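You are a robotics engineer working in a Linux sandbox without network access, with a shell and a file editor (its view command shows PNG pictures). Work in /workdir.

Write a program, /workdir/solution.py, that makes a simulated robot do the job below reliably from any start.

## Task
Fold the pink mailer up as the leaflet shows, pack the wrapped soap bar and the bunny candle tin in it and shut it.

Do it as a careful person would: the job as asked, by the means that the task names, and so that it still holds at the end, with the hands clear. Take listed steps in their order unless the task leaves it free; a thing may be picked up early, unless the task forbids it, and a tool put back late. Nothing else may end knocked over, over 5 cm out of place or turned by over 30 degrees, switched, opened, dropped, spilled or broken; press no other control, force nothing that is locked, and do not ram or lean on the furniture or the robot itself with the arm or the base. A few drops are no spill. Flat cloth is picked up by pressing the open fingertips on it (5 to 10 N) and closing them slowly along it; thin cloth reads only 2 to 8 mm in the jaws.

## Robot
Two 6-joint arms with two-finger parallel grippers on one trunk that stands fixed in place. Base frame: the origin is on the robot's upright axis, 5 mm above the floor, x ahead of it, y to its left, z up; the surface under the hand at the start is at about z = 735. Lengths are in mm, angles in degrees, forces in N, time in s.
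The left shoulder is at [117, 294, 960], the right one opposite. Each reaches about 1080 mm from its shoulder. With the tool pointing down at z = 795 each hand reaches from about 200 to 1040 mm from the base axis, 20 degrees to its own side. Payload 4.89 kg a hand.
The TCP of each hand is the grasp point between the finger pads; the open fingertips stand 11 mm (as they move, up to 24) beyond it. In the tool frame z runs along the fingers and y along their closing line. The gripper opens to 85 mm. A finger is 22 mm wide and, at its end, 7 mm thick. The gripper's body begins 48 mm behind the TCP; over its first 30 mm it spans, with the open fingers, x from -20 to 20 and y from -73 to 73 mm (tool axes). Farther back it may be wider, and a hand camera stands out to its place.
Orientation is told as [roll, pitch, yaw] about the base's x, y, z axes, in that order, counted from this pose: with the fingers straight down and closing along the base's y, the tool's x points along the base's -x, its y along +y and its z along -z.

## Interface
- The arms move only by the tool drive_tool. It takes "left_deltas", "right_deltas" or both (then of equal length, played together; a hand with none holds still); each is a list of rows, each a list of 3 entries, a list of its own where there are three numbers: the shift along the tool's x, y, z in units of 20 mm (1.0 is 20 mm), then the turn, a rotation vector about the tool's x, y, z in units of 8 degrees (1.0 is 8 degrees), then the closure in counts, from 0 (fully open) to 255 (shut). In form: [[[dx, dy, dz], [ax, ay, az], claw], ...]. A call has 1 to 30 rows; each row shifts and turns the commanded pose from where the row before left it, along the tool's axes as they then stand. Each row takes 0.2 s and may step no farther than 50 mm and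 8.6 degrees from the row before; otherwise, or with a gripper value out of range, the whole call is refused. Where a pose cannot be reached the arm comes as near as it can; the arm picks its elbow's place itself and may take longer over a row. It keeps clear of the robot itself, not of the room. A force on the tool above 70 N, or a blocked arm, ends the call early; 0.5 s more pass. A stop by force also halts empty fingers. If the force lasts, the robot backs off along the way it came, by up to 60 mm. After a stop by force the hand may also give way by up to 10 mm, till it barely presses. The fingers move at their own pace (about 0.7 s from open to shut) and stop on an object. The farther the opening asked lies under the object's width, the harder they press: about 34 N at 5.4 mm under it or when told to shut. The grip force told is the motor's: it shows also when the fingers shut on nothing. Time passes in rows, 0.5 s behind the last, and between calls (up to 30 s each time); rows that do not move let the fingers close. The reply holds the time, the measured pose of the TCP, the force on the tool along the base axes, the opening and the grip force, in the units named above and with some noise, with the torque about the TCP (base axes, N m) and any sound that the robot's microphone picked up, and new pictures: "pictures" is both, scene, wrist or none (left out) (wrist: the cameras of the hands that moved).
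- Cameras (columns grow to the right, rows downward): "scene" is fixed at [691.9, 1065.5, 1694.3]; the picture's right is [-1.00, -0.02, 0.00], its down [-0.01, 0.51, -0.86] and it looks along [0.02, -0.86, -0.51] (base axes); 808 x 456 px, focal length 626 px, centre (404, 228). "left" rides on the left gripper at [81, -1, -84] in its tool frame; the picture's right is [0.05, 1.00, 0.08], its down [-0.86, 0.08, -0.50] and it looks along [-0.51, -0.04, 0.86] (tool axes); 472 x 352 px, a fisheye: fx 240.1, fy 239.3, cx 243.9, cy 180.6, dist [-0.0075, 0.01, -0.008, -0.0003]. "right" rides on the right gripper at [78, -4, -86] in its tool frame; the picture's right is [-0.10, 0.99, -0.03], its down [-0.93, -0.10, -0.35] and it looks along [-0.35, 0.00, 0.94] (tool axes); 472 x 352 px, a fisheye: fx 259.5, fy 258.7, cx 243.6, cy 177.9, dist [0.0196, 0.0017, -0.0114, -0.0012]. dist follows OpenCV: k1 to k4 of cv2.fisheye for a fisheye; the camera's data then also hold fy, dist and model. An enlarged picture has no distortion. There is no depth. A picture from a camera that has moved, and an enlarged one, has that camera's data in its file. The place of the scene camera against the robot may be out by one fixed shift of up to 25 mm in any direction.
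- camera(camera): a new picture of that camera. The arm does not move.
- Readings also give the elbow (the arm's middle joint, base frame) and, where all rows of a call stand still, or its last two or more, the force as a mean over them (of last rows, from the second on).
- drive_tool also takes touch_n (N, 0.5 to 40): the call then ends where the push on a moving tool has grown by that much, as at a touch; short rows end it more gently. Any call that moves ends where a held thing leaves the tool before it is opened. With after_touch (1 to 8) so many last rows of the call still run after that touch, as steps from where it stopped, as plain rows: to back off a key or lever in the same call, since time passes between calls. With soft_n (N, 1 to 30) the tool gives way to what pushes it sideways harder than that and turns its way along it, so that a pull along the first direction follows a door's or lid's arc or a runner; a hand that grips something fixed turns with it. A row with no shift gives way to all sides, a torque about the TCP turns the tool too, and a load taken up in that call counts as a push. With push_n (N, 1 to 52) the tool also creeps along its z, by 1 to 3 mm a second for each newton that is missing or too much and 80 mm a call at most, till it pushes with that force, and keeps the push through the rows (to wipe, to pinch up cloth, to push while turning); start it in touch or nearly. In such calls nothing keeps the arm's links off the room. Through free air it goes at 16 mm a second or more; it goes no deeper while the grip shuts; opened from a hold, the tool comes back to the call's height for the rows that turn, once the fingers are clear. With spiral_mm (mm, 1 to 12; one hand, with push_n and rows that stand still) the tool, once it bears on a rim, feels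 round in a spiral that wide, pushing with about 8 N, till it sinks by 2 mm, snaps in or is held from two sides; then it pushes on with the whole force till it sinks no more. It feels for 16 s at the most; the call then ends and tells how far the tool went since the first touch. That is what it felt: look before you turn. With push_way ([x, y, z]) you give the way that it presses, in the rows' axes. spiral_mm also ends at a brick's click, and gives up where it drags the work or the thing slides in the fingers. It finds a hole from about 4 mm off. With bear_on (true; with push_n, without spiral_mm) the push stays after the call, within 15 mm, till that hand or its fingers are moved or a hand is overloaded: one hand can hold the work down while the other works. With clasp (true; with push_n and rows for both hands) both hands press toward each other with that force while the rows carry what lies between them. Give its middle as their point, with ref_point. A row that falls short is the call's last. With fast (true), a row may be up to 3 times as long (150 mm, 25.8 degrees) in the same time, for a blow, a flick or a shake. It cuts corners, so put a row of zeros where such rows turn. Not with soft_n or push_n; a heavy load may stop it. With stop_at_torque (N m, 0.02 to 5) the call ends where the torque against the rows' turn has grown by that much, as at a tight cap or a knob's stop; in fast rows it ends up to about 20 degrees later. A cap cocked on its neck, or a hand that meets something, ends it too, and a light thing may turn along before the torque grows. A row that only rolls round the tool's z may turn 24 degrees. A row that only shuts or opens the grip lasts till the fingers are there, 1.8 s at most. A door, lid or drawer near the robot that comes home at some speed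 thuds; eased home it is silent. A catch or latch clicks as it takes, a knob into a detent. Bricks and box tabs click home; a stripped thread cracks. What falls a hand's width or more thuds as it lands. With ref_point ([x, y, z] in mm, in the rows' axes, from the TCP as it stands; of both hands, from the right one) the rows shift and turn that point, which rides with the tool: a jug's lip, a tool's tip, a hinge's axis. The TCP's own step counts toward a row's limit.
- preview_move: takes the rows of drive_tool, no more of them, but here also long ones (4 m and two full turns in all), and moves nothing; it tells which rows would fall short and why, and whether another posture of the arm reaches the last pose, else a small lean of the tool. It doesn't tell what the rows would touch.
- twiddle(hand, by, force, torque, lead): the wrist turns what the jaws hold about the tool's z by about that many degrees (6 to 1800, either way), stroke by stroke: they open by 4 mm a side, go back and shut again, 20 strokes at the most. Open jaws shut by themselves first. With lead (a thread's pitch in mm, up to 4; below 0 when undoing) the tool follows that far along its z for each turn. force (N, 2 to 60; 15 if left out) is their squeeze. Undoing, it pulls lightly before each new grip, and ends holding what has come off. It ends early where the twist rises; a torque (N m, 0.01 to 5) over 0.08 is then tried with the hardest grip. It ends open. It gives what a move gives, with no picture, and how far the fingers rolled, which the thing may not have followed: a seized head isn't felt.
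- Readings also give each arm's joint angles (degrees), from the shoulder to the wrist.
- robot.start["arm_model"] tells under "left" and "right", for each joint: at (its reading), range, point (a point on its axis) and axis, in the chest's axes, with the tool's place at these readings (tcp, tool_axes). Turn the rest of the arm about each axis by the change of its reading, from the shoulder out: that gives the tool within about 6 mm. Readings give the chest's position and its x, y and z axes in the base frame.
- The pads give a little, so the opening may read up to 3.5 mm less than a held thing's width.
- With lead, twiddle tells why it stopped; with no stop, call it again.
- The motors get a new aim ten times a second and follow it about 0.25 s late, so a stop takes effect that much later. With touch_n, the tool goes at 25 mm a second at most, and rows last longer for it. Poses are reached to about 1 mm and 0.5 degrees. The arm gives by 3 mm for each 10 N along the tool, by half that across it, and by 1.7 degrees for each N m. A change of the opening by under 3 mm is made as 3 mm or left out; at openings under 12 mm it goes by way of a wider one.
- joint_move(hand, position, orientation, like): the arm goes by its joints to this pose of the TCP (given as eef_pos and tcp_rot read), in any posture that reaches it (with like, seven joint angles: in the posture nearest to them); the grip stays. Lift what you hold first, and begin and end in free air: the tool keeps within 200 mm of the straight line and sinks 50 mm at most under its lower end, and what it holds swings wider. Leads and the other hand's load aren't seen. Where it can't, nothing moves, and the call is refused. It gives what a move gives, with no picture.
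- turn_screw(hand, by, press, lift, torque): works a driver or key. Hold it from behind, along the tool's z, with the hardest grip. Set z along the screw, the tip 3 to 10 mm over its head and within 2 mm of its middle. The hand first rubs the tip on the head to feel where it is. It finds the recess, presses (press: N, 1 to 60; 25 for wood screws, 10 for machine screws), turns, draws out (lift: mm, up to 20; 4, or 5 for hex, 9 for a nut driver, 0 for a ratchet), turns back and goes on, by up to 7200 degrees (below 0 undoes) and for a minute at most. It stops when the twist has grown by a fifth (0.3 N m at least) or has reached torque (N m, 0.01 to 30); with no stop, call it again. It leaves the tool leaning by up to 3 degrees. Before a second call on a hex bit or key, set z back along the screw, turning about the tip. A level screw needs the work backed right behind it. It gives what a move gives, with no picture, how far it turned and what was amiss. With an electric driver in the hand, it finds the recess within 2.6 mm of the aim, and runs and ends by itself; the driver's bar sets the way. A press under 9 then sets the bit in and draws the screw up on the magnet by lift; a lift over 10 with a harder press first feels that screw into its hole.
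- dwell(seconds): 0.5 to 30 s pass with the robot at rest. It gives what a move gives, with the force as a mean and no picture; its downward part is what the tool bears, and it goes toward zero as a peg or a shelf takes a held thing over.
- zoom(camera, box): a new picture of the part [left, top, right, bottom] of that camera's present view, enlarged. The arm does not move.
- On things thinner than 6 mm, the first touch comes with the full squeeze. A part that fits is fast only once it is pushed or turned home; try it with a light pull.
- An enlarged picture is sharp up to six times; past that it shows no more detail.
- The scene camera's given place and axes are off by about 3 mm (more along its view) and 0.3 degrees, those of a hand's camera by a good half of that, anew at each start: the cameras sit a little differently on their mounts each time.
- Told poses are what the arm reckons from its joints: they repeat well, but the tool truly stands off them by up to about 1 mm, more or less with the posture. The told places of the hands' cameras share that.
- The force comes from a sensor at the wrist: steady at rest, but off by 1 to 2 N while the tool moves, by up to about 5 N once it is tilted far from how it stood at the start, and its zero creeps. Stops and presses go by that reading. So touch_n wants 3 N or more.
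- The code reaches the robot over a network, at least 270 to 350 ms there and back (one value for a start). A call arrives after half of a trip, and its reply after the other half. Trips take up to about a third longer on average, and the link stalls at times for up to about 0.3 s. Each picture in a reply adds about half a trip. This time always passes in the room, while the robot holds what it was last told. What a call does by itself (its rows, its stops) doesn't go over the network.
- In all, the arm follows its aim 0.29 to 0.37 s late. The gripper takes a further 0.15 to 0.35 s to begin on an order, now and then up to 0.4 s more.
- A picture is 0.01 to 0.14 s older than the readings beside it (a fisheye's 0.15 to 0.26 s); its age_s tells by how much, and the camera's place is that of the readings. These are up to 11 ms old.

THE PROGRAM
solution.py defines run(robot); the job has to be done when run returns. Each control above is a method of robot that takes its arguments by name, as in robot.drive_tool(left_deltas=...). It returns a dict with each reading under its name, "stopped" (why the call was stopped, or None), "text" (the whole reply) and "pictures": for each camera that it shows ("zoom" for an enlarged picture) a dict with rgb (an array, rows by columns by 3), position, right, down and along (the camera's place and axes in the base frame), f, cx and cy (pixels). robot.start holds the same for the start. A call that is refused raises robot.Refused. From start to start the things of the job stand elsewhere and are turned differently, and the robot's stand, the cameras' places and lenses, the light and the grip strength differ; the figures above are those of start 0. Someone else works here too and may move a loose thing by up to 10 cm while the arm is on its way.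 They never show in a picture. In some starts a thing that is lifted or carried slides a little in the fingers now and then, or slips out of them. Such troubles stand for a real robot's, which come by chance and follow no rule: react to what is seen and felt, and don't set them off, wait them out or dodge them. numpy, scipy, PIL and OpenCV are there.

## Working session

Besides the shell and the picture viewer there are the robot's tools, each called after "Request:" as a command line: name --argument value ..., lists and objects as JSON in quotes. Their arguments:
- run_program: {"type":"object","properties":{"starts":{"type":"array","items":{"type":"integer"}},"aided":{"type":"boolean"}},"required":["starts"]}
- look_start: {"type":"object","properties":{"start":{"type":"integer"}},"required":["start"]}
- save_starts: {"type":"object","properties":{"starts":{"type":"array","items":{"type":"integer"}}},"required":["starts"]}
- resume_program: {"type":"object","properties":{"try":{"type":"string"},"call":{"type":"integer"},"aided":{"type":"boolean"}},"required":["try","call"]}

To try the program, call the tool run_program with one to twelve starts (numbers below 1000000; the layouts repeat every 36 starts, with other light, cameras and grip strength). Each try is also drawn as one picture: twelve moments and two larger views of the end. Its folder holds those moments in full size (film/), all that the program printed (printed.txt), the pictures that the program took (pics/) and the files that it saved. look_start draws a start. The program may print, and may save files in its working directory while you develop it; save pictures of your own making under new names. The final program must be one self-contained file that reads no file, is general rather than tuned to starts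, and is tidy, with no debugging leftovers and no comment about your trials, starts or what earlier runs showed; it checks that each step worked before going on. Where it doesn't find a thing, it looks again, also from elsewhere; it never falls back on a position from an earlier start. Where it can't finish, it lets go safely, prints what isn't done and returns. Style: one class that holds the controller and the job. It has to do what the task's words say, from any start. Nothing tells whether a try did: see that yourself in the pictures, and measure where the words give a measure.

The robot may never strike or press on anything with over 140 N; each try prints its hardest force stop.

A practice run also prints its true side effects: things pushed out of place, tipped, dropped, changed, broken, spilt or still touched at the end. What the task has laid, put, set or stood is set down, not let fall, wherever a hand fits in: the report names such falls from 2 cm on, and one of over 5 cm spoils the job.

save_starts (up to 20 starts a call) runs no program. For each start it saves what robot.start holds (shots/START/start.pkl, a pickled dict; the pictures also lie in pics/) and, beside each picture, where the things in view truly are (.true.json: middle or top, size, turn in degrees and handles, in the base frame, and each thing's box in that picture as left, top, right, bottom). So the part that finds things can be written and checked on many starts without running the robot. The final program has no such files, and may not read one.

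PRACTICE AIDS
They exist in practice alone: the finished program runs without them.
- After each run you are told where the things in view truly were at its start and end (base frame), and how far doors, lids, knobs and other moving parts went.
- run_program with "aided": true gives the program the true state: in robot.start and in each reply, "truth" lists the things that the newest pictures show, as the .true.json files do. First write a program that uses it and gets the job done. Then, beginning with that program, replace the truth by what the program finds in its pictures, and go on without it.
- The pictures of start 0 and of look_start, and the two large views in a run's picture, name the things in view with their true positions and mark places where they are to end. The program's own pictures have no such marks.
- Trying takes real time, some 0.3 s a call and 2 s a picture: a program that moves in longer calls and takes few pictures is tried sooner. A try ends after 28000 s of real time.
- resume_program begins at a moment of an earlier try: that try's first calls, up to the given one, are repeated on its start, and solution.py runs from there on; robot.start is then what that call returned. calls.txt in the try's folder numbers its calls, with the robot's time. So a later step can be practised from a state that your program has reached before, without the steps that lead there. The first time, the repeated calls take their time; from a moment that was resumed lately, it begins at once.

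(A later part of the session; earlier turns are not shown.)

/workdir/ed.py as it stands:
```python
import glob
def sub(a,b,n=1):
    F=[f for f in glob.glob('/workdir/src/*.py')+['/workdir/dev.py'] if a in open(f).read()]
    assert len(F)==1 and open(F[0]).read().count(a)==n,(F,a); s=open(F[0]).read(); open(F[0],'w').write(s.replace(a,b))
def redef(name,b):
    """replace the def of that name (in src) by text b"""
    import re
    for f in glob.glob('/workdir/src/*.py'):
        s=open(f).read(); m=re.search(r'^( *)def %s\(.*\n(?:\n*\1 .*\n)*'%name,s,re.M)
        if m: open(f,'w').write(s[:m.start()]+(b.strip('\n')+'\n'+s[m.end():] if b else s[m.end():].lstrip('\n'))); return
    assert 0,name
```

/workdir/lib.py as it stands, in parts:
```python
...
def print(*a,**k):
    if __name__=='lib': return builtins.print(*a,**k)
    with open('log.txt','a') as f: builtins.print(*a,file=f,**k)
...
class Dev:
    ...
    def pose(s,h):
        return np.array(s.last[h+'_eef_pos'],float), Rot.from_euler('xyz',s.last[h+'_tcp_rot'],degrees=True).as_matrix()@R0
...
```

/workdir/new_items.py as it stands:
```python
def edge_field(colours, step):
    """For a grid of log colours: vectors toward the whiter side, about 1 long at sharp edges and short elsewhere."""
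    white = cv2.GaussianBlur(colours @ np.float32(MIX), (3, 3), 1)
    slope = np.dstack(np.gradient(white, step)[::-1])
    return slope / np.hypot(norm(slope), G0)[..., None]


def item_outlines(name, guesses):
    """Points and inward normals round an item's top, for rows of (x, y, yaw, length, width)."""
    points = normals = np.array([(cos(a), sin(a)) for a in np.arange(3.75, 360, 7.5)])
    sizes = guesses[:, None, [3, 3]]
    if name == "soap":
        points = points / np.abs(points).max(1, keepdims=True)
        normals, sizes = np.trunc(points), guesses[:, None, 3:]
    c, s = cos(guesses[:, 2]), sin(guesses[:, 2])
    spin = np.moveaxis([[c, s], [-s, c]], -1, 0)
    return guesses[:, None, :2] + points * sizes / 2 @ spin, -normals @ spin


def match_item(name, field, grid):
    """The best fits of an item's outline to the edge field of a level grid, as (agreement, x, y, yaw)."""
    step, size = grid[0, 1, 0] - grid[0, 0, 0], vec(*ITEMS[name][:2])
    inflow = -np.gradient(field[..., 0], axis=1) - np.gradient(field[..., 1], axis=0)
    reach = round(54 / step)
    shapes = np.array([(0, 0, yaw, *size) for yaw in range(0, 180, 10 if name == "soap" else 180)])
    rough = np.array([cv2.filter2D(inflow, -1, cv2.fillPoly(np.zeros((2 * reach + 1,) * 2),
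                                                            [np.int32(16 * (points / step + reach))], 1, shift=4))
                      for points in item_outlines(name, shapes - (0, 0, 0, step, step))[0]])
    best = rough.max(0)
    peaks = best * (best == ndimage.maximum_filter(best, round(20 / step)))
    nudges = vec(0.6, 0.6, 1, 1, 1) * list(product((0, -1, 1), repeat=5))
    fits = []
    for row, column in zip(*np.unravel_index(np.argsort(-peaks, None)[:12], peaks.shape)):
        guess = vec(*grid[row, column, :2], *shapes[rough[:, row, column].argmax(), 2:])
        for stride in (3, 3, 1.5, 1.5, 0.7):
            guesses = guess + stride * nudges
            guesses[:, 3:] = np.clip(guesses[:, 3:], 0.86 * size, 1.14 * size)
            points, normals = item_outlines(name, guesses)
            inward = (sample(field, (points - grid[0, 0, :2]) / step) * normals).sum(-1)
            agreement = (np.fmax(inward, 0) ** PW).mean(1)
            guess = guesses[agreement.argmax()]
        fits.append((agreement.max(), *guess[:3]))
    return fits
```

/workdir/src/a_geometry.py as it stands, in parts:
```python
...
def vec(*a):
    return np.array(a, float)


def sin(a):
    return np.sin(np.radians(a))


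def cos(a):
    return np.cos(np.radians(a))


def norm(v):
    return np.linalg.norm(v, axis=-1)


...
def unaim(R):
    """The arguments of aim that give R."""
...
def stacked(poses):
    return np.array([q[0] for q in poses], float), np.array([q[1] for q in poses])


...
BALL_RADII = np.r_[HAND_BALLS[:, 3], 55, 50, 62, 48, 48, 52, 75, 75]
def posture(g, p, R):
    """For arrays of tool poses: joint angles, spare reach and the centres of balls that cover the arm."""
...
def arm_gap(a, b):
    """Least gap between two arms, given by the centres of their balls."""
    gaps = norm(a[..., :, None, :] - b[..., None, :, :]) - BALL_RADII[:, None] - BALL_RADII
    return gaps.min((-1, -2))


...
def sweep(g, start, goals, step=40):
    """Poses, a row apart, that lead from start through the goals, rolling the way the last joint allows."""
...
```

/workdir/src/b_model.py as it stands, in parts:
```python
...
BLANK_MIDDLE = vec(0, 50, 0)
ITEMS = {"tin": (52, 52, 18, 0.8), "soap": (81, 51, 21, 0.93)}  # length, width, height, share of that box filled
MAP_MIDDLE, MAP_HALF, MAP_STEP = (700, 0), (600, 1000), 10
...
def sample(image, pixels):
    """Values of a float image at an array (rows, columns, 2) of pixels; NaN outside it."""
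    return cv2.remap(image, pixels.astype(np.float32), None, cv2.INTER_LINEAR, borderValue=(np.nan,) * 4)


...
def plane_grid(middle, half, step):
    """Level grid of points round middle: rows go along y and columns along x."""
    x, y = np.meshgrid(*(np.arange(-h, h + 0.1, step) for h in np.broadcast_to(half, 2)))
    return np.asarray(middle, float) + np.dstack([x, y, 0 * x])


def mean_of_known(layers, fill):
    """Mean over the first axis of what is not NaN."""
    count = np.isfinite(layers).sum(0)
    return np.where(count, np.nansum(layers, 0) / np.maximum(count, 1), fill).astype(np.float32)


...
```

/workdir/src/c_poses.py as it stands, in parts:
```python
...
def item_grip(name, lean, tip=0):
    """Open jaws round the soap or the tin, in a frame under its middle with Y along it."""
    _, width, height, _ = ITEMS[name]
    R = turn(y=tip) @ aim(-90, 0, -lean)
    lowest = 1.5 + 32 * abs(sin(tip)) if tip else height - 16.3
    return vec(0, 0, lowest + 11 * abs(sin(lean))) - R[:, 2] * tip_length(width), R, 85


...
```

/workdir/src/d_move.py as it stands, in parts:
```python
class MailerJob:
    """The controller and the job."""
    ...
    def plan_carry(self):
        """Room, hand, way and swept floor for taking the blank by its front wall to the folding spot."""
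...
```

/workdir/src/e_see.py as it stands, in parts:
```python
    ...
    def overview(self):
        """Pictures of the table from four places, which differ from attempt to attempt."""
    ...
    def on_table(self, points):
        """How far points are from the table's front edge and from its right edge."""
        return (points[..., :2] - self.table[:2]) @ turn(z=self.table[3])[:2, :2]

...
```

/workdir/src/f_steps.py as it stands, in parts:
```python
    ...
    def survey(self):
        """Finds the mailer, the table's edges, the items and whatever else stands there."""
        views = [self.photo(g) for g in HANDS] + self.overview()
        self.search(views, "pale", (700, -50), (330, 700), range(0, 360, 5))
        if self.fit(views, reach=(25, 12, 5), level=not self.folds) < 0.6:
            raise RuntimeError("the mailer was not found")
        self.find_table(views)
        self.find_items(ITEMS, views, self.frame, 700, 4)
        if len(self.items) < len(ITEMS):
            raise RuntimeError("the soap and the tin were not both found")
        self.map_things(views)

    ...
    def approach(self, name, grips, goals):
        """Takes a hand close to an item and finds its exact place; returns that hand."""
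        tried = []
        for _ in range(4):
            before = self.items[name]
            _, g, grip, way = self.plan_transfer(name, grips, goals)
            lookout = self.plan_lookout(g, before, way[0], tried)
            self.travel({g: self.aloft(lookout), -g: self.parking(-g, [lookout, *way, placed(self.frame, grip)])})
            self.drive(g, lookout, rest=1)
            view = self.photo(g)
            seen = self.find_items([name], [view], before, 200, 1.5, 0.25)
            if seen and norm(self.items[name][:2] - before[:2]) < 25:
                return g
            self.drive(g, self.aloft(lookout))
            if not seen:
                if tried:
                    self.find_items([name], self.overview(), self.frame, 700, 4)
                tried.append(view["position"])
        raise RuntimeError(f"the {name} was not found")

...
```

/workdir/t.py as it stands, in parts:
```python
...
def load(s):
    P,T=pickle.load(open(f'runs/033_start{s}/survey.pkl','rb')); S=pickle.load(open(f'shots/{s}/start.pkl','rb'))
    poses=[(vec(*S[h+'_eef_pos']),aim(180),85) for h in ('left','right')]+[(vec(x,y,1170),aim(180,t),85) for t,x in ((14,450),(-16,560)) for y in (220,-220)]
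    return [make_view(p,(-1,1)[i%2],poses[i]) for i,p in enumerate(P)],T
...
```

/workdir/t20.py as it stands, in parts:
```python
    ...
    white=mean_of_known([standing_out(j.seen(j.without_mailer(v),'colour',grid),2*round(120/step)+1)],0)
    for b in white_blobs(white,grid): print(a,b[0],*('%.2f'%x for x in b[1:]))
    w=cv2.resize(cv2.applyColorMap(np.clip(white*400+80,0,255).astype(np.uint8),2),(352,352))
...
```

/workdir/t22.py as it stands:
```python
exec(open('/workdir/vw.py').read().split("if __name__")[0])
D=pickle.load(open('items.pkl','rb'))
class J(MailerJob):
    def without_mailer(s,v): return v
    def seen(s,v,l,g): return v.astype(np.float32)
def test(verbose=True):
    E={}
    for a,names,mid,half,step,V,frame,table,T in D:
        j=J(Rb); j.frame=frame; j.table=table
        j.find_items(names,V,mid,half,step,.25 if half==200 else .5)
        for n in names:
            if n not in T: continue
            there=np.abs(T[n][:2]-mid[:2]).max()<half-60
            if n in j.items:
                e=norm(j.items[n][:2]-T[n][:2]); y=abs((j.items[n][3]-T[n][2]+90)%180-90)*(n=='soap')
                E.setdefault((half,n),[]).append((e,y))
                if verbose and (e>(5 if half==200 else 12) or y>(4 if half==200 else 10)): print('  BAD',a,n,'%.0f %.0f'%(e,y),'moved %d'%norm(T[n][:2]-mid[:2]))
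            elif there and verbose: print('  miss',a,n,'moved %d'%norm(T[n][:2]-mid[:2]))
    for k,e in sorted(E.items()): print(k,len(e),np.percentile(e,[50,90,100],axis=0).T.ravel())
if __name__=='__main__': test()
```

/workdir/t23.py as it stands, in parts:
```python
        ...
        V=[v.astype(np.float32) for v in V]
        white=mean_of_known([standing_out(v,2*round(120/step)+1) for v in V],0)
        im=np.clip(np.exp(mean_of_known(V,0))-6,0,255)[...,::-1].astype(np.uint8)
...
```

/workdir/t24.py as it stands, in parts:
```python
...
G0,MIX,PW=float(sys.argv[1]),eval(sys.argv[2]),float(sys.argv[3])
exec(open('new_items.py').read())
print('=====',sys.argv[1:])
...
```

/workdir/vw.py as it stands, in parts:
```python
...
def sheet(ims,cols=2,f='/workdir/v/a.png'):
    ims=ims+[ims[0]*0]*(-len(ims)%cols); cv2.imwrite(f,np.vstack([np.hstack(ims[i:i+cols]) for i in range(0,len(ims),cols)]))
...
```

View /workdir/v/a.png

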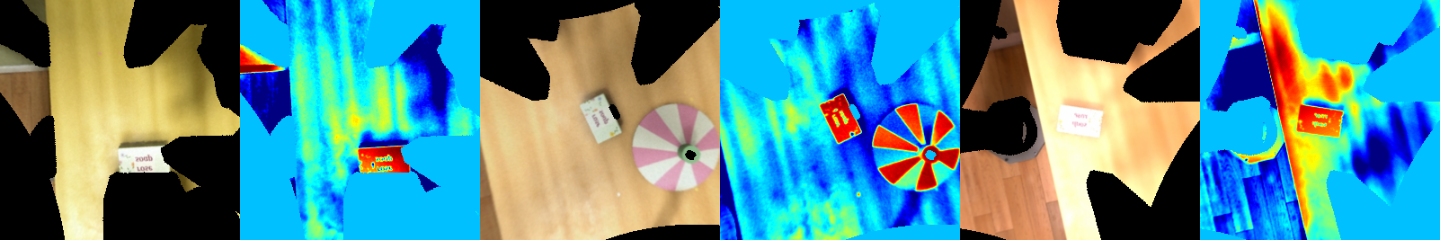

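```bash
cd /workdir && export OMP_NUM_THREADS=1 OPENBLAS_NUM_THREADS=1; cat > t25.py <<'E'
exec(open('/workdir/t22.py').read().split("\nif __name__")[0])
for a,names,mid,half,step,V,frame,table,T in D:
    if a.startswith('054_start262') or a.endswith('start10:all'):
        j=J(Rb); j.table=table
        print(a,table.round(),mid.round(),{k:j.on_table(v).round() for k,v in T.items()})
E
python3 t25.py; ./L 262 | head -60; cat vw.py; cat dev.py
```

```text
040_start10:all [ 271. -746.  746.  -12.] [ 671. -473.  746.   63.] {'soap': array([292., 721.]), 'tin': array([514., 171.])}
042_start10:all [ 266. -739.  746.  -13.] [ 671. -472.  746.   63.] {'soap': array([292., 717.]), 'tin': array([518., 170.])}
054_start262:028 [ 269. -737.  745.  -13.] [ 716. -103.  745.  106.] {'soap': array([290., 715.]), 'tin': array([516., 167.])}
054_start262:226 [ 266. -732.  748.  -13.] [676.  26. 748.  63.] {'soap': array([229., 830.]), 'tin': array([519., 163.])}
054_start262:237 [ 266. -732.  748.  -13.] [ 508.  -13.  748. -171.] {'soap': array([ 73., 756.]), 'tin': array([519., 163.])}
054_start262:241 [ 266. -732.  748.  -13.] [ 508.  -13.  748. -171.] {'soap': array([ 73., 756.]), 'tin': array([519., 163.])}
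054_start262:251 [ 266. -732.  748.  -13.] [507. -10. 748.   9.] {'soap': array([ 73., 756.]), 'tin': array([519., 163.])}
054_start262:267 [ 266. -732.  748.  -13.] [ 808. -688.  748.   90.] {'soap': array([152., 594.]), 'tin': array([519., 163.])}
054_start262:all [ 269. -737.  745.  -13.] [ 673. -470.  745.   62.] {'soap': array([290., 715.]), 'tin': array([516., 167.])}
## /workdir/runs/054_start262
== 0 find the things #0 call 0 t0 cpu0 [700. 0. 740. 0.]
#3 overview:1022 r e[0 0 0] F[-1 0 -1] o85 l e[0 0 0] F[1 0 0] o85 B@[109. -690. 16.] y-17.0 t0 P@[-29. -468. 8.] y63.0 t0 W@[12. -105. 16.] y107.0 t0 
 fit#8 n6 q0.98 | P@[0.4 3. 3.2] y0.6 t0
== 1 fold the front wall up #0 call 8 t8 cpu2 [673.5 -469.7 744.8 62.4]
#12 hold:714 l e[0 1 15] F[4 6 22] o0 
#13 hold:719 l e[-2 -1 25] F[2 4 36] o0 
#14 hold:719 l e[-2 -2 29] F[1 2 41] o0 
 scan ft 0
 fit#15 n1 q0.99 | P@[-4. 0.3 1.9] y0.4 t0
#16 lift_flap:1155 r e[0 0 6] F[-1 0 8] o0 
#17 lift_flap:1161 r e[0 -5 3] F[2 -14 0] o0 
#18 lift_flap:1163 r e[0 -6 7] F[-2 -17 7] o0 fw=38 
#19 lift_flap:1166 r e[0 0 0] F[0 0 0] o0 fw=16 
#20 lift_flap:1169 r e[0 -2 1] F[-1 -6 2] o0 fw=59 
#21 fold_front_wall:1188 r e[0 -9 8] F[2 -23 10] o0 P@[-4. 0.3 1.8] y0.4 t3 bw=2 fw=147 lfe=-21 rfe=-21 
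#23 fold_front_wall:1190 r e[0 0 1] F[0 0 0] o85 P@[-4. 0.3 -0.2] y0.4 t0 bw=0 fw=91 rfe=-24 
 scan ft 87
 fit#24 n1 q1.00 | P@[-4.2 1. -0.2] y0.4 t0 fw=91 rfe=-24
#25 rise:687 l e[1 1 0] F[1 0 -1] o0 lfe=-24 
== 2 move the mailer to a free spot #0 call 25 t61 cpu4 [673.8 -464.7 748.2 62.6]
 spot 18 [542.6 -194.6 744.8 -86. ] [145. 590.] 1
 plan soap [715.7 -102.5 744.8 105.9] room25 g1 [-74.1 5.5 -19.2] [429.8 221.8 60.4]
 plan soap [713.9 -103.8 748.2 107.1] room25 g1 [-72.9 5.9 -19.1] [429.8 221.8 60.4]
#31 grip:678 r e[0 0 1] F[0 -1 0] o46 W@[337.9 129.7 7.8] y44.4 t0 
#32 convey:1418 r e[0 1 0] F[1 -2 0] o46 W@[435.8 223.3 40.8] y1.4 t1 
 ! 33 stopped in row 8 (right hand): the force on the tool changed by as muc
#33 lower:726 r e[0 0 0] F[-1 -2 2] o46 W@[435.8 223.3 8.8] y1.4 t0 
 fit#37 n1 q0.99 | P@[-1. 3.5 -0.2] y0.5 t0 fw=91 lfe=-24 rfe=-24
 ! 41 stopped in row 23 (right hand): the force on the tool passed its limit
#41 carry:1217 r e[0 0 0] F[0 0 0] o3 P@[185.1 242.1 1.8] y-148.6 t1 fw=85 
FAIL 2 RuntimeError('a move was stopped (stopped in row 23 (right hand): the force on the tool passed its limit at 70 N (the readings are from after the stop); the commanded pose is now the measured one)')
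 ! 42 stopped in row 3 (right hand): the force on the tool changed by as muc
#42 lower:726 r e[0 0 0] F[0 0 2] o3 P@[186. 242.5 -0.2] y-148.6 t0 
== 2 move the mailer to a free spot #1 call 46 t126 cpu8 [673.8 -464.7 748.2 62.6]
#49 overview:1022 r e[4 1 0] F[0 0 0] o85 l e[0 0 0] F[0 0 -1] o85 
 fit#54 n6 q0.91 | P@[0.4 -1.1 -0.2] y0.0 t0 fw=85 lfe=-24 rfe=-24
 spot 22 [548.1 -222.3 748.2 -82. ] [160. 560.] 1
 fit#56 n1 q0.92 | P@[1.6 -3.1 -0.2] y0.0 t0 fw=85 lfe=-24 rfe=-24
#58 grip:678 r e[0 -1 0] F[1 0 0] o3 fw=90 
#59 carry:1217 r e[0 -1 1] F[0 1 1] o3 P@[35.5 -0.5 0.8] y4.0 t0 
 scan ft 90
 scan rfe -24
 scan lfe -24
 fit#64 n2 q0.85 ft:91 | P@[-1.5 -2.8 -0.2] y-0.1 t0 fw=90 lfe=-24 rfe=-24
== 3 measure the mailer's place #0 call 64 t162 cpu14 [550. -224.1 748.2 -81.9]
 fit#79 n6 q0.96 ft:91 | P@[-0.2 -1.9 -0.2] y-0.4 t0 fw=90 lfe=-24 rfe=-24 [-0.7 1.3 2.8 -0.1 0. -0.5] [2.7 -1.1 -4.5 -0.1 -0.1 -0.4]
== 4 curl the tuck flap #0 call 79 t201 cpu15 [548.9 -222.9 748.2 -81.6]
#82 hold:714 l e[0 0 13] F[-5 -2 27] o85 
#83 hold:719 l e[2 1 22] F[-4 -2 46] o85 
 scan ft 90
 fit#84 n1 q0.98 ft:92 | P@[0.7 -0.6 -0.2] y-0.4 t0 fw=90 lfe=-24 rfe=-24
#86 lift_flap:1155 r e[1 -1 4] F[-1 -3 8] o0 
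#87 lift_flap:1161 r e[1 4 3] F[-2 14 2] o0 
#88 lift_flap:1163 r e[1 5 7] F[-1 19 9] o0 tf=39 
#89 lift_flap:1166 r e[1 -1 -1] F[0 0 0] o0 tf=16 
#90 lift_flap:1169 r e[1 1 0] F[-1 3 2] o0 tf=76 
 scan ft 90
 scan tk 36
 fit#92 n1 q0.96 ft:92 | P@[1.4 -1.5 -0.2] y-0.3 t0 fw=90 lfe=-24 rfe=-24
# vw.py out run:call ... : pictures with the truth outline (green) and paleness
import pickle,glob,sys,os
exec(''.join(open(f).read() for f in sorted(glob.glob('/workdir/src/[a-f]*.py'))))
np.set_printoptions(precision=1,suppress=True,linewidth=200)
TN={'front':'front wall','back':'back wall','lid':'lid','tuck':'tuck flap'}
for g in HANDS: TN.update({(k,g):NAME[g]+' '+v for k,v in {'front ear':'front ear','back ear':'back ear','outer':'outer wall','rim':'wall top','inner':'inner wall','wing':'lid wing'}.items()})
class Rb: start=pickle.load(open('/workdir/shots/4/start.pkl','rb'))
def lv(a):
    r,n=a.split(':'); r=r.replace('_','_start') if 'start' not in r else r
    pic,me,other,st,T=pickle.load(open(f'/workdir/runs/{r}/view{int(n):03d}.pkl','rb')); g=pic['hand']
    j=MailerJob(Rb); j.__dict__.update(st); j.me=me
    v=make_view(pic,g,me,posture(-g,*stacked([other]))[2][0],j.table)
    if 'pink mailer' in T:
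        m=T['pink mailer']; j.tf=vec(*m['centre'][:2],m['foot_top_z'][0],m['yaw']); j.tfolds={k:T['pink mailer '+n]['now'] for k,n in TN.items() if 'pink mailer '+n in T}
    j.T=T; return j,v
def draw(j,v):
    im=cv2.resize(v['rgb'][:,:,::-1]//np.where(np.isnan(v['pale']),2,1)[...,None].astype(np.uint8),None,fx=1.5,fy=1.5,interpolation=cv2.INTER_CUBIC)
    m=silhouette(j.frame,j.folds,lambda q:1.5*project(v,q,j.mount[v['hand']])+.25,im.shape); im[(cv2.dilate(m,np.ones((3,3)))>m)&(np.indices(m.shape).sum(0)%2==0)]=(0,255,0); return im
def sheet(ims,cols=2,f='/workdir/v/a.png'):
    ims=ims+[ims[0]*0]*(-len(ims)%cols); cv2.imwrite(f,np.vstack([np.hstack(ims[i:i+cols]) for i in range(0,len(ims),cols)]))
if __name__=='__main__': sheet([draw(*lv(a)) for a in sys.argv[1:]])

# ---- dev wrapper
import pickle,traceback,os,time,zlib
np.set_printoptions(precision=1,suppress=True,linewidth=220)
def log(*a):
    with open('log.txt','a') as f: print(*a,file=f)
def short(n): return n[0]+n[-1] if isinstance(n,str) else 'lr'[n[1]>0]+''.join(w[0] for w in n[0].split())
class Spy:
    def __init__(s,r): s.r=r; s.n=0; s.start=r.start; s.Refused=r.Refused; s.truth={}; s.take(r.start); s.t=0; s.said={}
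    def take(s,x):
        s.fresh={t['name']:t for t in x.get('truth') or []}; s.truth.update(s.fresh); s.t=x.get('time',getattr(s,'t',0)); return x
    def __getattr__(s,n):
        def f(**k):
            s.n+=1; x=s.take(getattr(s.r,n)(**k))
            e=' | '.join(l for l in x['text'].split('\n') if l.startswith('heard'))
            if 'out of reach' in x['text']: log('     !!',[l for l in x['text'].split('\n') if 'out of reach' in l])
            if e or (x.get('stopped') and n!='camera'): log('     !',s.n,e,(x.get('stopped') or '')[:70])
            return x
        return f
class Dev(MailerJob):
    attempt=0
    def tr(s,all=False):
        o=[]; R=s.robot
        for n,t in sorted(R.fresh.items()):
            if 'now' in t and 'mailer' in n:
                if abs(t['now']-R.said.get(n,0))>1.5 or all and abs(t['now'])>1.5: o.append(''.join(w[0] for w in n.split()[2:])+'=%.0f'%t['now']); R.said[n]=t['now']
            elif n in('pink mailer','wrapped soap bar','bunny candle tin'):
                v=vec(*t['centre'],t['yaw'],t['tilt'])
                if np.abs(v-R.said.get(n,0)).max()>1.5 or all and n[0]=='p': o.append('%s@%s y%.1f t%d'%(n[0].upper(),s.local(v[:3]),wrap(t['yaw']-s.frame[3]),t['tilt'])); R.said[n]=v
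        return ' '.join(o)
    def play(s,ways,rest=0,**k):
        n=max(map(len,ways.values())); W={g:(ways.get(g,[s.pose[g]])+ways.get(g,[s.pose[g]])[-1:]*n)[:n] for g in HANDS}; w=''
        gap=arm_gap(*(posture(g,*stacked(W[g]))[2] for g in HANDS)).min()
        if gap<8: w+=' GAP%d'%gap
        if s.distances is not None:
            for g in ways:
                r=s.room(g,*stacked(W[g]))[0].min()
                if r<0: w+=' ROOM%d'%r
        try: return super().play(ways,rest,**k)
        finally:
            B=turn(z=s.frame[3]); fn=[f for f in traceback.extract_stack() if f.name not in('play','drive','move','travel')][-1]
            log(f'#{s.robot.n} {fn.name}:{fn.lineno}',*(f'{NAME[g][0]} e{((s.measured(g)[0]-s.pose[g][0])@B).round().astype(int)} F{(s.force(g)@B).round().astype(int)} o{s.measured(g)[2]:.0f}' for g in ways),s.tr(),w)
    def photo(s,g):
        v=super().photo(g); n=s.robot.n
        pickle.dump((dict({k:x for k,x in v.items() if k not in('colour','pale')}),s.measured(g),s.measured(-g),s.state(),s.robot.truth),open(f'view{n:03d}.pkl','wb')); return v
    def scan(s,views,n):
        super().scan(views,n); log('   scan',short(n),s.folds[n])
    def fit(s,views,*a,**k):
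        q=super().fit(views,*a,**k); free=s.springy
        if k.get('reach')!=(20,8): log(f'   fit#{s.robot.n} n{len(views)} q{q:.2f}',' '.join('%s:%.0f'%(short(n),s.folds[n]) for n in sorted(free,key=short)),'|',s.tr(True),*(s.mount.values() if k.get('calibrate') else ()))
        return q
    def state(s): return {k:v for k,v in s.__dict__.items() if k not in('robot','reading','distances')}
    def steps(s):
        for i,(text,f,a) in enumerate(super().steps()):
            if FIRST<=i<LAST:
                def step(i=i,f=f,text=text):
                    log(f'== {i} {text} #{s.attempt} call {s.robot.n} t{s.robot.t:.0f} cpu{time.process_time():.0f}',s.frame)
                    if not os.path.exists(f'state{i}.pkl'): pickle.dump((s.state(),s.robot.n),open(f'state{i}.pkl','wb'))
                    try: f()
                    except Exception as e:
                        log('FAIL',i,repr(e) if isinstance(e,RuntimeError) else traceback.format_exc())
                        pickle.dump((s.state(),s.robot.n),open(f'fail{s.robot.n}.pkl','wb'))
                        if s.attempt>=RETRY: raise Quit
                        raise
                yield text,step,a
    def plan_transfer(s,*a):
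        r=super().plan_transfer(*a); log('   plan',a[0],s.items[a[0]],'room%d g%d'%r[:2],unaim(r[3][1][1]),s.local(r[3][-1][0])); return r
    def plan_spot(s):
        q=super().plan_spot(); log('   spot %d'%min(s.room(g,*placed(q[0],EVERY_HAND,g))[0].min() for g in HANDS),q[0],s.on_table(q[0]),q[1]); return q
    def contents(s,g):
        c=super().contents(g); log('   contents',len(c),*((c.min(0),c.max(0)) if len(c) else ())); return c
class Quit(Exception): pass
def run(robot):
    j=Dev(Spy(robot))
    if FIRST:
        d,j.robot.n=pickle.loads(zlib.decompress(STATE)); j.__dict__.update(d)
        solid=np.arange(0,700,MAP_STEP)[:,None,None]<j.heights; solid[0,0,0]=True; j.distances=(ndimage.distance_transform_edt(~solid)-.5)*MAP_STEP
    try: j.work()
    except Quit: pass
    finally: log('END t%.0f'%j.robot.t,j.tr(True))
```

```bash
cd /workdir && export OMP_NUM_THREADS=1 OPENBLAS_NUM_THREADS=1; cat > t25.py <<'E'
exec(open('/workdir/t22.py').read().split("\nif __name__")[0])
G0,MIX,PW=.012,(-1,1,.6),3
exec(open('new_items.py').read())
ims=[]
for a,names,mid,half,step,V,frame,table,T in D:
    if a.replace('start','') in sys.argv[1:]:
        j=J(Rb); j.frame=frame; j.table=table; grid=plane_grid((*mid[:2],0),half,step)
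        f=mean_of_known([edge_field(v.astype(np.float32),step) for v in V],0)*(j.on_table(grid).min(-1,keepdims=True)>-15)
        print(a,names,T[names[0]],mid)
        for c in match_item(names[0],f,grid): print('   ',np.array(c)*(100,1,1,1))
        ims.append(cv2.resize(np.uint8(np.dstack([f*127+128,128+0*f[...,0]])),(400,400)))
sheet(ims,3)
E
python3 t25.py 054_262:226 054_262:237 054_262:241;  ./L 262 10 | head -50
```

```text
054_start262:226 ['soap'] [676.  25.  64.] [676.   26.5 748.2  63.4]
    [ 31.  851.2 101.9   6. ]
    [ 22.3 871.9 111.7  80.3]
    [ 57.3 791.3 120.3 161.8]
    [ 27.7 861.5  81.7  30.3]
    [  5.  483.8  70.7 109.3]
    [  5.3 477.9  83.7  93.3]
    [  4.7 503.3  70.3  10.7]
    [ 43.7 755.7  84.1  50.3]
    [ 15.2 478.3 115.5  80.3]
    [ 53.7 773.3  53.9   6.8]
    [ 42.7 697.7  27.4 156. ]
    [ 28.  872.2  45.1   9.7]
054_start262:237 ['soap'] [ 507.  -12. -172.] [ 508.   -13.   748.2 -171.1]
    [  39.6  440.4 -134.3   74.8]
    [  40.1  433.5 -163.7   76.3]
    [ 31.7 540.  -62.8  82.3]
    [ 34.1 452.  -86.5  74. ]
    [  34.4  428.4 -184.7   76.2]
    [ 32.7 448.8 -99.1  74.7]
    [ 34.3 464.4 -28.4  80. ]
    [ 32.1 488.6 -75.9 164.5]
    [ 29.4 555.5   9.   77.5]
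    [ 34.3 522.3 -67.6   7.8]
    [ 29.1 458.3 -59.8  78.5]
    [ 30.9 484.4  54.7  80. ]
054_start262:241 ['soap'] [ 507.  -12. -172.] [ 508.   -13.   748.2 -171.1]
    [  36.4  434.  -134.8   74.8]
    [  33.   441.8 -102.9   77. ]
    [ 34.7 444.5 -91.2  77. ]
    [ 32.8 478.8  53.9  77. ]
    [ 34.2 475.8  38.8  77.8]
    [ 36.7 453.3 -32.6  79.3]
    [  7.7 700.1 -33.8  73.3]
    [ 94.7 506.9 -11.6   8.5]
    [ 12.2 702.5 -76.   -9.7]
    [ 23.2 560.3  42.8  75.5]
    [ 25.5 483.5 -71.  169. ]
    [ 31.8 454.7 -46.7  78.5]
## /workdir/runs/054_start262
== 10 pack the soap #0 call 223 t610 cpu26 [550.9 -224.3 748.2 -80.9]
 plan soap [676. 26.5 748.2 63.4] room-2 g-1 [-116.6 -9.8 -19.7] [-215. -17.7 63.9]
 plan soap [676. 26.5 748.2 63.4] room19 g-1 [63.4 -8.9 -17.9] [-215. -3. 63.8]
 plan soap [676. 26.5 748.2 63.4] room19 g-1 [63.4 -8.9 -17.9] [-215. -3. 63.8]
 plan soap [676.3 24. 748.2 64.8] room19 g-1 [64.8 -8.5 -18.1] [-215. -3. 63.8]
#231 convey:1418 l e[0 1 1] F[0 1 -2] o46 W@[-215.6 -10. 43.8] y-91.1 t0 
 ! 232 stopped in row 8 (left hand): the force on the tool changed by as much
#232 lower:726 l e[0 0 0] F[0 0 0] o46 W@[-215.6 -10. 8.8] y-91.1 t0 
 plan soap [508. -13. 748.2 -171.1] room25 g1 [-171.1 -25.7 -4. ] [-215. -19. 64.]
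 plan soap [508. -13. 748.2 -171.1] room25 g1 [-171.1 -25.7 -4. ] [-215. -19. 64.]
 plan soap [507.1 -9.6 748.2 9.5] room25 g1 [-170.5 -25.6 -4.3] [-215. -19. 64.]
 plan soap [505.8 -10.7 748.2 8.1] room25 g1 [-171.9 -25.7 -3.7] [-215. -19. 64.]
#254 grip:678 r e[0 0 1] F[1 1 3] o46 W@[-217.5 -9.7 8.8] y-91.1 t0 
#255 convey:1418 r e[0 0 1] F[0 1 0] o46 W@[-215.4 -9. 44.8] y-90.1 t0 
#256 convey:1418 r e[0 0 1] F[0 1 1] o46 W@[-35.3 2.7 86.8] y-89.1 t14 
 ! 257 stopped in row 16 (right hand): the force on the tool changed by as mu
#257 lower:726 r e[0 0 0] F[0 1 1] o46 W@[-34.3 2.6 16.8] y-89.1 t14 
#258 grip:678 r e[0 0 0] F[0 1 1] o56 W@[-37.3 3.1 10.8] y-89.1 t0 
 scan ld 0
 fit#264 n2 q0.95 ld:-0 | P@[1.2 -2. -0.2] y-0.1 t0 bw=89 fw=91 lbe=89 lfe=90 liw=86 low=90 lwt=93 rwt=86 tf=36
 contents 3385 -60.0 -15.0
== 11 make room for the tin #0 call 264 t706 cpu29 [549.8 -223.5 748.2 -80.9]
== 12 pack the tin #0 call 264 t706 cpu29 [549.8 -223.5 748.2 -80.9]
 plan tin [808. -687.5 748.2 90. ] room14 g1 [150. -22.5 13. ] [215. -18.9 60.9]
 plan tin [808. -687.5 748.2 90. ] room14 g1 [150. -22.5 13. ] [215. -18.9 60.9]
 plan tin [809.8 -690.3 748.2 90. ] room11 g1 [150. -22.5 13. ] [215. -18.9 60.9]
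#271 convey:1418 r e[-1 1 0] F[1 1 1] o50 B@[214.8 -8.9 43.8] y102.9 t0 
#272 convey:1418 r e[-1 1 1] F[1 0 1] o50 B@[34.6 3.8 86.8] y102.9 t14 
 ! 273 stopped in row 16 (right hand): the force on the tool changed by as mu
#273 lower:726 r e[0 0 0] F[0 1 2] o50 B@[34.6 3.8 15.8] y102.9 t14 
#274 grip:678 r e[0 0 0] F[0 0 1] o60 B@[35.6 3.6 10.8] y102.9 t0 
 scan ld 0
 fit#280 n2 q0.97 ld:-0 | P@[1.3 -1.9 -0.2] y-0.1 t0 bw=89 fw=91 lbe=89 lfe=90 liw=86 low=90 lwt=93 rwt=86 tf=36
 contents 5189 -61.0 55.0
== 13 fold the lid's right wing #0 call 280 t749 cpu30 [549.7 -223.5 748.2 -80.9]
 scan ld 0
 fit#283 n2 q0.98 ld:0 | P@[0.7 -3. -0.2] y-0.1 t0 lfe=90 liw=86 low=90 lwt=93 rbe=89 riw=94 row=90 rwt=86 tf=36
#286 hold:714 l e[0 0 8] F[-2 -4 17] o0 
#287 hold:719 l e[1 1 16] F[-4 -3 30] o0 
#288 hold:719 l e[2 2 18] F[-1 0 34] o0 
 scan ld 0.352432355272986
 fit#289 n1 q0.99 ld:0 | P@[0.6 -2.9 -0.2] y0.3 t0 bw=89 fw=91 lbe=90 lfe=90 liw=86 low=90 lwt=93 rwt=86 tf=36
#291 fold_wing:1489 r e[1 -1 0] F[1 0 2] o0 l=-3 rlw=165 
#292 fold_wing:1490 r e[1 0 1] F[0 0 0] o0 l=-1 rlw=95 
 scan ld -1.273745509215732
 scan rw 96
 fit#296 n2 q1.00 ld:-1 | P@[0.8 -1.9 -0.2] y-0.2 t0 lfe=89 liw=86 low=90 lwt=93 rbe=89 riw=94 rlw=95 row=90 rwt=86 tf=36
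== 14 fold the lid's left wing #0 call 296 t788 cpu33 [550.7 -224. 748.2 -80.8]
 scan ld -1.3822563847887919
```

View /workdir/v/a.png

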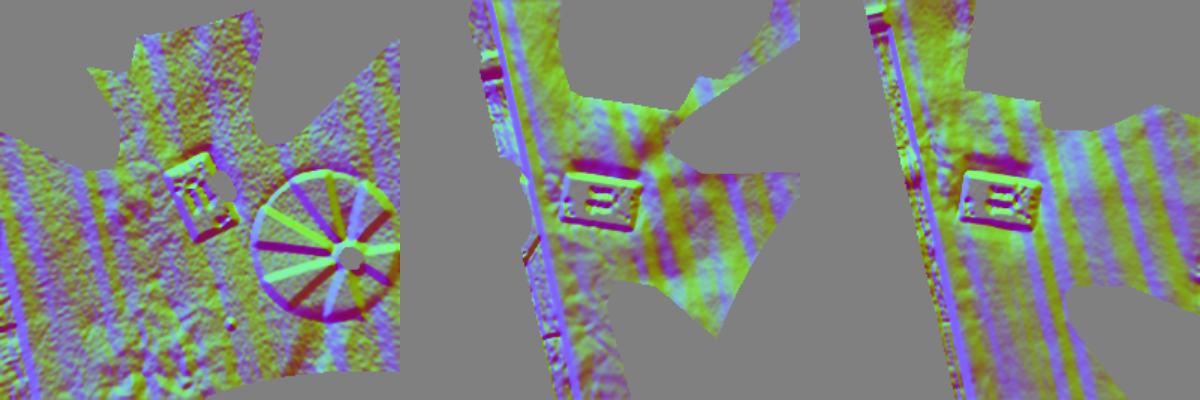

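```bash
cd /workdir && export OMP_NUM_THREADS=1 OPENBLAS_NUM_THREADS=1; python3 - <<'E'
s=open('new_items.py').read()
s=s.replace('''    shapes = np.array([(0, 0, yaw, *size) for yaw in range(0, 180, 10 if name == "soap" else 180)])
''','''    yaws = range(0, 180, 10) if name == "soap" else [0]
    shapes = np.array([(0, 0, yaw, *scale * size) for yaw in yaws for scale in (0.92, 1, 1.08)])
''')
open('new_items.py','w').write(s)
E
time python3 t24.py .012 "(-1,1,.6)" 3 200,700 v
```

```text
===== ['.012', '(-1,1,.6)', '3', '200,700', 'v']
tin true [0.68 0.8  0.98] false [0.32 0.46 0.53] margin [0.23 0.42 0.64] err [1.2  3.47 4.77] yaw [0. 0. 0.] rank [1. 1.]
soap true [0.   0.74 0.96] false [0.37 0.54 0.6 ] margin [-0.38  0.27  0.53] err [  1.15   3.53 583.21] yaw [0.3 1.2 3. ] rank [ 1. 99.]
    051_start27:228 soap [  0.     0.38 583.21   3.    99.    81.69  56.14]
    053_start220:247 tin [  0.68   0.46   2.23   0.     0.    74.01 184.08]
    054_start262:226 soap [  0.84   0.6    0.76   0.5    1.     1.48 120.42]
    046_start19:227 soap [  0.75   0.49   1.93   1.     0.     4.29 182.45]
    045_start19:210 soap [  0.75   0.5    1.75   1.     0.     3.81 180.27]
    051_start27:228 soap [  0.     0.38 583.21   3.    99.    81.69  56.14]
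    052_start27:218 soap [ 0.65  0.37  6.55  0.3   1.    3.12 60.28]
tin true [0.4  0.54 0.86] false [0.51 0.56 0.58] margin [-0.01  0.05  0.35] err [2.74 6.42 8.2 ] yaw [0. 0. 0.] rank [0. 0.]
soap true [0.52 0.55 0.77] false [0.44 0.5  0.55] margin [0.08 0.11 0.33] err [ 3.21  6.76 10.31] yaw [0.7 1.8 3. ] rank [0. 1.]
    040_start1:all tin [  0.46   0.48   1.14   0.     0.   240.45 414.53]
    044_start1:all tin [  0.47   0.48   0.94   0.     0.   240.17 413.88]
    042_start1:all tin [  0.49   0.49   0.95   0.     0.   240.18 414.18]
    054_start253:all tin [  0.4    0.38   4.74   0.     0.   239.83 366.01]
    042_start10:all soap [  0.52   0.45   2.68   0.     0.   368.28 763.67]
    053_start233:all soap [  0.74   0.42  10.31   0.3    0.   362.84 579.06]
    044_start11:all soap [  0.72   0.39   9.43   1.3    0.   299.05 373.26]
real	1m7.602s
user	1m6.542s
sys	0m0.281s
```

```bash
cd /workdir && export OMP_NUM_THREADS=1 OPENBLAS_NUM_THREADS=1; cp -r src src_bak57; python3 - <<'E'
from ed import *
redef('standing_out','')
redef('white_blobs','''
def edge_field(colours, step):
    """For a grid of log colours: vectors toward the whiter side, about 1 long at sharp edges and short elsewhere."""
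    white = cv2.GaussianBlur(colours @ np.float32([-1, 1, 0.6]), (3, 3), 1)
    slope = np.dstack(np.gradient(white, step)[::-1])
    return slope / np.hypot(norm(slope), 0.012)[..., None]


def item_outlines(name, guesses):
    """Points and inward normals round an item's top, for rows of (x, y, yaw, length, width)."""
    points = normals = np.array([(cos(a), sin(a)) for a in np.arange(3.75, 360, 7.5)])
    sizes = guesses[:, None, [3, 3]]
    if name == "soap":
        points = points / np.abs(points).max(1, keepdims=True)
        normals, sizes = np.trunc(points), guesses[:, None, 3:]
    c, s = cos(guesses[:, 2]), sin(guesses[:, 2])
    spin = np.moveaxis([[c, s], [-s, c]], -1, 0)
    return guesses[:, None, :2] + points * sizes / 2 @ spin, -normals @ spin


def match_item(name, field, grid):
    """The best fit of an item's outline to the edge field of a level grid, as (agreement, x, y, yaw)."""
    step, size = grid[0, 1, 0] - grid[0, 0, 0], vec(*ITEMS[name][:2])
    inflow = -np.gradient(field[..., 0], axis=1) - np.gradient(field[..., 1], axis=0)
    reach = round(54 / step)
    yaws = range(0, 180, 10) if name == "soap" else [0]
    shapes = np.array([(0, 0, yaw, *scale * size) for yaw in yaws for scale in (0.92, 1, 1.08)])
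    rings = np.int32(16 * (item_outlines(name, shapes - (0, 0, 0, step, step))[0] / step + reach))
    rough = np.array([cv2.filter2D(inflow, -1, cv2.fillPoly(np.zeros((2 * reach + 1,) * 2), [ring], 1, shift=4))
                      for ring in rings])
    best = rough.max(0)
    peaks = best * (best == ndimage.maximum_filter(best, round(20 / step)))
    nudges = vec(0.6, 0.6, 1, 1, 1) * list(product((0, -1, 1), repeat=5))
    fits = []
    for rank, (row, column) in enumerate(zip(*np.unravel_index(np.argsort(-peaks, None)[:6], peaks.shape))):
        guess = vec(*grid[row, column, :2], *shapes[rough[:, row, column].argmax(), 2:])
        for stride in (3, 3, 1.5, 1.5, 0.7):
            guesses = guess + stride * nudges
            guesses[:, 3:] = np.clip(guesses[:, 3:], 0.86 * size, 1.14 * size)
            points, normals = item_outlines(name, guesses)
            inward = (sample(field, (points - grid[0, 0, :2]) / step) * normals).sum(-1)
            agreement = (np.fmax(inward, 0) ** 3).mean(1)
            guess = guesses[agreement.argmax()]
        fits.append((agreement.max() - 0.03 * rank, *guess[:3]))
    return max(fits)
''')
redef('find_items','''
    def find_items(self, names, views, middle, half=700, step=4, least=0.33):
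        """Notes the places of the named items in this part of the table; tells whether it saw them all."""
        grid = plane_grid((*middle[:2], self.frame[2] + 19), half, step)
        fields = [edge_field(self.seen(self.without_mailer(view), "colour", grid), step) for view in views]
        field = mean_of_known(fields, 0) * (self.on_table(grid).min(-1, keepdims=True) > -15)
        fits = {name: match_item(name, field, grid) for name in names}
        found = {name: vec(x, y, self.frame[2], yaw) for name, (fit, x, y, yaw) in fits.items() if fit > least}
        self.items.update(found)
        return len(found) == len(names)
''')
sub('ITEMS = {"tin": (52, 52, 18, 0.8), "soap": (81, 51, 21, 0.93)}  # length, width, height, share of that box filled','ITEMS = {"tin": (52, 52, 18), "soap": (81, 51, 21)}  # length, width, height')
sub('_, width, height, _ = ITEMS[name]','_, width, height = ITEMS[name]')
sub('self.find_items(ITEMS, views, self.frame, 700, 4)','self.find_items(ITEMS, views, self.frame)')
sub('self.find_items([name], [view], before, 200, 1.5, 0.25)','self.find_items([name], [view], before, half=200, step=1.5, least=0.62)')
sub('self.find_items([name], self.overview(), self.frame, 700, 4)','self.find_items([name], self.overview(), self.frame)')
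E
sed -i 's/.25 if half==200 else .5/.62 if half==200 else .33/' t22.py; time python3 t22.py
```

```text
  miss 049_start27:237 soap moved 0
  miss 051_start27:228 soap moved 81
  miss 051_start27:232 soap moved 6
  BAD 052_start27:218 soap 7 0 moved 3
  miss 053_start216:235 tin moved 0
  miss 053_start216:240 tin moved 0
  miss 053_start216:250 tin moved 0
  miss 053_start216:260 tin moved 0
(200, 'soap') 158 [1.1 2.7 6.5 0.5 1.  2.5]
(200, 'tin') 73 [1.2 2.7 4.8 0.  0.  0. ]
(700, 'soap') 68 [ 3.2  6.3 10.3  0.7  1.7  3. ]
(700, 'tin') 68 [2.7 5.5 8.2 0.  0.  0. ]
real	1m0.902s
user	0m58.859s
sys	0m1.265s
```

```bash
cd /workdir && ls runs/054_start262 runs/054_start262/film | head -100 | tr '\n' ' '; echo; sed -n 38,46p runs/054_start262/calls.txt | cut -c1-400; grep -n "ROOM\|GAP" runs/054_start262/log.txt | cut -c1-200; ./L 220 | grep -B8 -A8 "passed its" | cut -c1-220 | head -40
```

```text
runs/054_start262: calls.txt fail41.pkl film film.png log.txt pics printed.txt solution.py state0.pkl state1.pkl state10.pkl state11.pkl state12.pkl state13.pkl state14.pkl state15.pkl state2.pkl state3.pkl state4.pkl state5.pkl state6.pkl state7.pkl state8.pkl state9.pkl view001.pkl view002.pkl view004.pkl view005.pkl view007.pkl view008.pkl view015.pkl view024.pkl view028.pkl view037.pkl view047.pkl view048.pkl view050.pkl view051.pkl view053.pkl view054.pkl view056.pkl view063.pkl view064.pkl view067.pkl view069.pkl view071.pkl view074.pkl view076.pkl view078.pkl view084.pkl view092.pkl view110.pkl view111.pkl view116.pkl view129.pkl view130.pkl view135.pkl view148.pkl view149.pkl view155.pkl view191.pkl view192.pkl view195.pkl view222.pkl view223.pkl view226.pkl view237.pkl view241.pkl view244.pkl view245.pkl view247.pkl view248.pkl view251.pkl view262.pkl view264.pkl view267.pkl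 view278.pkl view280.pkl view282.pkl view283.pkl view289.pkl view295.pkl view296.pkl view298.pkl view299.pkl view304.pkl view310.pkl view311.pkl view316.pkl view332.pkl view333.pkl  runs/054_start262/film: 00_0s.png 01_31s.png 02_76s.png 03_101s.png 04_154s.png 05_197s.png 
38 100.6 s drive_tool
39 103.2 s drive_tool
40 110.2 s drive_tool
41 115.8 s drive_tool
42 117.3 s drive_tool
43 119.6 s drive_tool
44 121.5 s drive_tool
45 123.7 s drive_tool
46 125.9 s drive_tool
#125 hold:711 l e[1 1 20] F[-2 -1 45] o0 
 scan bk 83.68557985768184
 scan ft 84
 fit#126 n1 q0.95 bk:84 ft:85 | P@[-1.1 -0.8 1. ] y0.1 t0 bw=82 fw=84 lbe=89 lfe=88 rbe=88 rfe=88
#128 square_walls:1290 r e[0 0 0] F[1 0 1] o0 fw=89 
#130 square_walls:1293 r e[1 1 0] F[0 -1 1] o0 bw=88 
#133 lift_flap:1148 r e[0 0 3] F[1 -1 10] o0 
#134 lift_flap:1154 r e[5 1 3] F[13 -3 10] o0 
 ! 135 stopped in row 7 (left hand): the force on the tool passed its limit a
#135 lift_flap:1156 r e[0 0 0] F[0 0 0] o0 P@[-2.7 0.4 1. ] y-0.1 t0 
FAIL 8 RuntimeError('a move was stopped (stopped in row 7 (left hand): the force on the tool passed its limit at 70 N (the readings are from after the stop); the commanded pose is now the measured one)')
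 scan bk 88.20919142574473
 scan ft 90
 scan ro 3
 scan ri 0
 fit#142 n2 q0.90 bk:88 ft:91 | P@[-0.9 -0.1 1. ] y-0.4 t0 lbe=89 lfe=88 rbe=88 rfe=88 tf=34
== 8 roll the right side wall in #1 call 142 t392 cpu18 [470.3 12.2 731. -77.6]
#145 hold:706 l e[0 1 12] F[-4 -3 29] o0 
#146 hold:711 l e[1 2 19] F[-5 -4 47] o0 
```

```bash
cd /workdir && export OMP_NUM_THREADS=1 OPENBLAS_NUM_THREADS=1; cat > t26.py <<'E'
exec(open('/workdir/vw.py').read().split("if __name__")[0])
st,n=pickle.load(open('runs/054_start262/fail41.pkl','rb'))
j=MailerJob(Rb); j.__dict__.update(st)
solid=np.arange(0,700,MAP_STEP)[:,None,None]<j.heights; solid[0,0,0]=True; j.distances=(ndimage.distance_transform_edt(~solid)-.5)*MAP_STEP
print(j.pose[1][0],unaim(j.pose[1][1]),j.pose[-1][0],unaim(j.pose[-1][1]))
r,g,way,sw=j.plan_carry(); print(r,g)
P=sweep(g,way[0],way[1:],12); J,reach,balls=posture(g,*stacked(P)); ob=posture(-g,*stacked([j.pose[-g]]))[2]
room=j.room(g,*stacked(P))[0]
for i in range(40,62): print(i+1,P[i][0],unaim(P[i][1]),J[i],'reach %d gap %d room %d'%(reach[i],arm_gap(balls[i],ob[0]),room[i]), 'self %d'%(norm(balls[i][:8,None]-balls[i][-6:])-BALL_RADII[:8,None]-BALL_RADII[-6:]).min())
E
python3 t26.py; ls runs/054_start262/pics | head -20; cat runs/054_start262/printed.txt | head
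```

```text
[ 489.2 -196.9  790.9] [94.  -5.  -0.6] [ 339.6   49.9 1078.2] [180.   -0.    0.1]
30 1
41 [ 498.5 -282.6  817.7] [117.5 -16.9  -8.8] [ -5.2  13.1 141.9 171.2  79.9  58.8] reach 548 gap 260 room 119 self 95
42 [ 495.8 -273.5  817.7] [114.9 -17.2  -8. ] [ -3.3  13.3 142.  172.1  81.2  63.2] reach 549 gap 252 room 119 self 94
43 [ 493.1 -264.4  817.7] [112.3 -17.5  -7.2] [ -1.3  13.5 142.  173.   82.5  67.6] reach 549 gap 244 room 119 self 93
44 [ 490.4 -255.4  817.7] [109.6 -17.9  -6.4] [  0.7  13.8 141.9 173.7  83.9  72. ] reach 548 gap 236 room 119 self 91
45 [ 488.3 -246.   817.7] [107.  -18.1  -5.6] [  2.7  14.1 141.6 174.1  85.4  76.4] reach 546 gap 223 room 122 self 89
46 [ 486.3 -236.7  817.7] [104.4 -18.4  -4.7] [  4.8  14.4 141.2 174.3  86.9  80.9] reach 543 gap 210 room 124 self 88
47 [ 484.3 -227.4  817.7] [101.8 -18.6  -3.9] [  6.8  14.8 140.7 174.5  88.4  85.3] reach 540 gap 197 room 128 self 86
48 [ 482.9 -217.9  817.7] [ 99.2 -18.7  -3. ] [  8.9  15.2 140.  174.2  89.9  89.7] reach 535 gap 183 room 132 self 84
49 [ 481.6 -208.5  817.7] [ 96.6 -18.8  -2.2] [ 10.9  15.7 139.3 173.8  91.4  94. ] reach 530 gap 170 room 135 self 83
50 [ 480.2 -199.   817.7] [ 94.  -19.   -1.3] [ 12.9  16.1 138.4 173.3  92.9  98.4] reach 525 gap 157 room 134 self 81
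51 [ 483.9 -198.7  806.3] [ 94.  -12.6  -0.9] [ 12.2  17.2 134.6 164.3  91.8  98. ] reach 500 gap 165 room 160 self 82
52 [ 487.6 -198.5  795. ] [94.  -6.3 -0.4] [ 11.7  19.  130.4 155.7  90.8  97.6] reach 473 gap 176 room 188 self 83
53 [ 491.3 -198.2  783.6] [94. -0. -0.] [ 11.2  21.4 126.  147.4  90.   97.2] reach 445 gap 178 room 190 self 84
000_left.json
000_left.png
000_right.json
000_right.png
000_scene.json
000_scene.png
001_right.json
001_right.png
002_left.json
002_left.png
004_right.json
004_right.png
005_left.json
005_left.png
008_right.json
008_right.png
009_left.json
009_left.png
018_right.json
018_right.png
Could not move the mailer to a free spot: a move was stopped (stopped in row 23 (right hand): the force on the tool passed its limit at 70 N (the readings are from after the stop); the commanded pose is now the measured one).
The mailer is packed and shut.Traceback (most recent call last):
  File "/workdir/t26.py", line 9, in <module>
    for i in range(40,62): print(i+1,P[i][0],unaim(P[i][1]),J[i],'reach %d gap %d room %d'%(reach[i],arm_gap(balls[i],ob[0]),room[i]), 'self %d'%(norm(balls[i][:8,None]-balls[i][-6:])-BALL_RADII[:8,None]-BALL_RADII[-6:]).min())
                                     ~^^^
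IndexError: list index out of range
```

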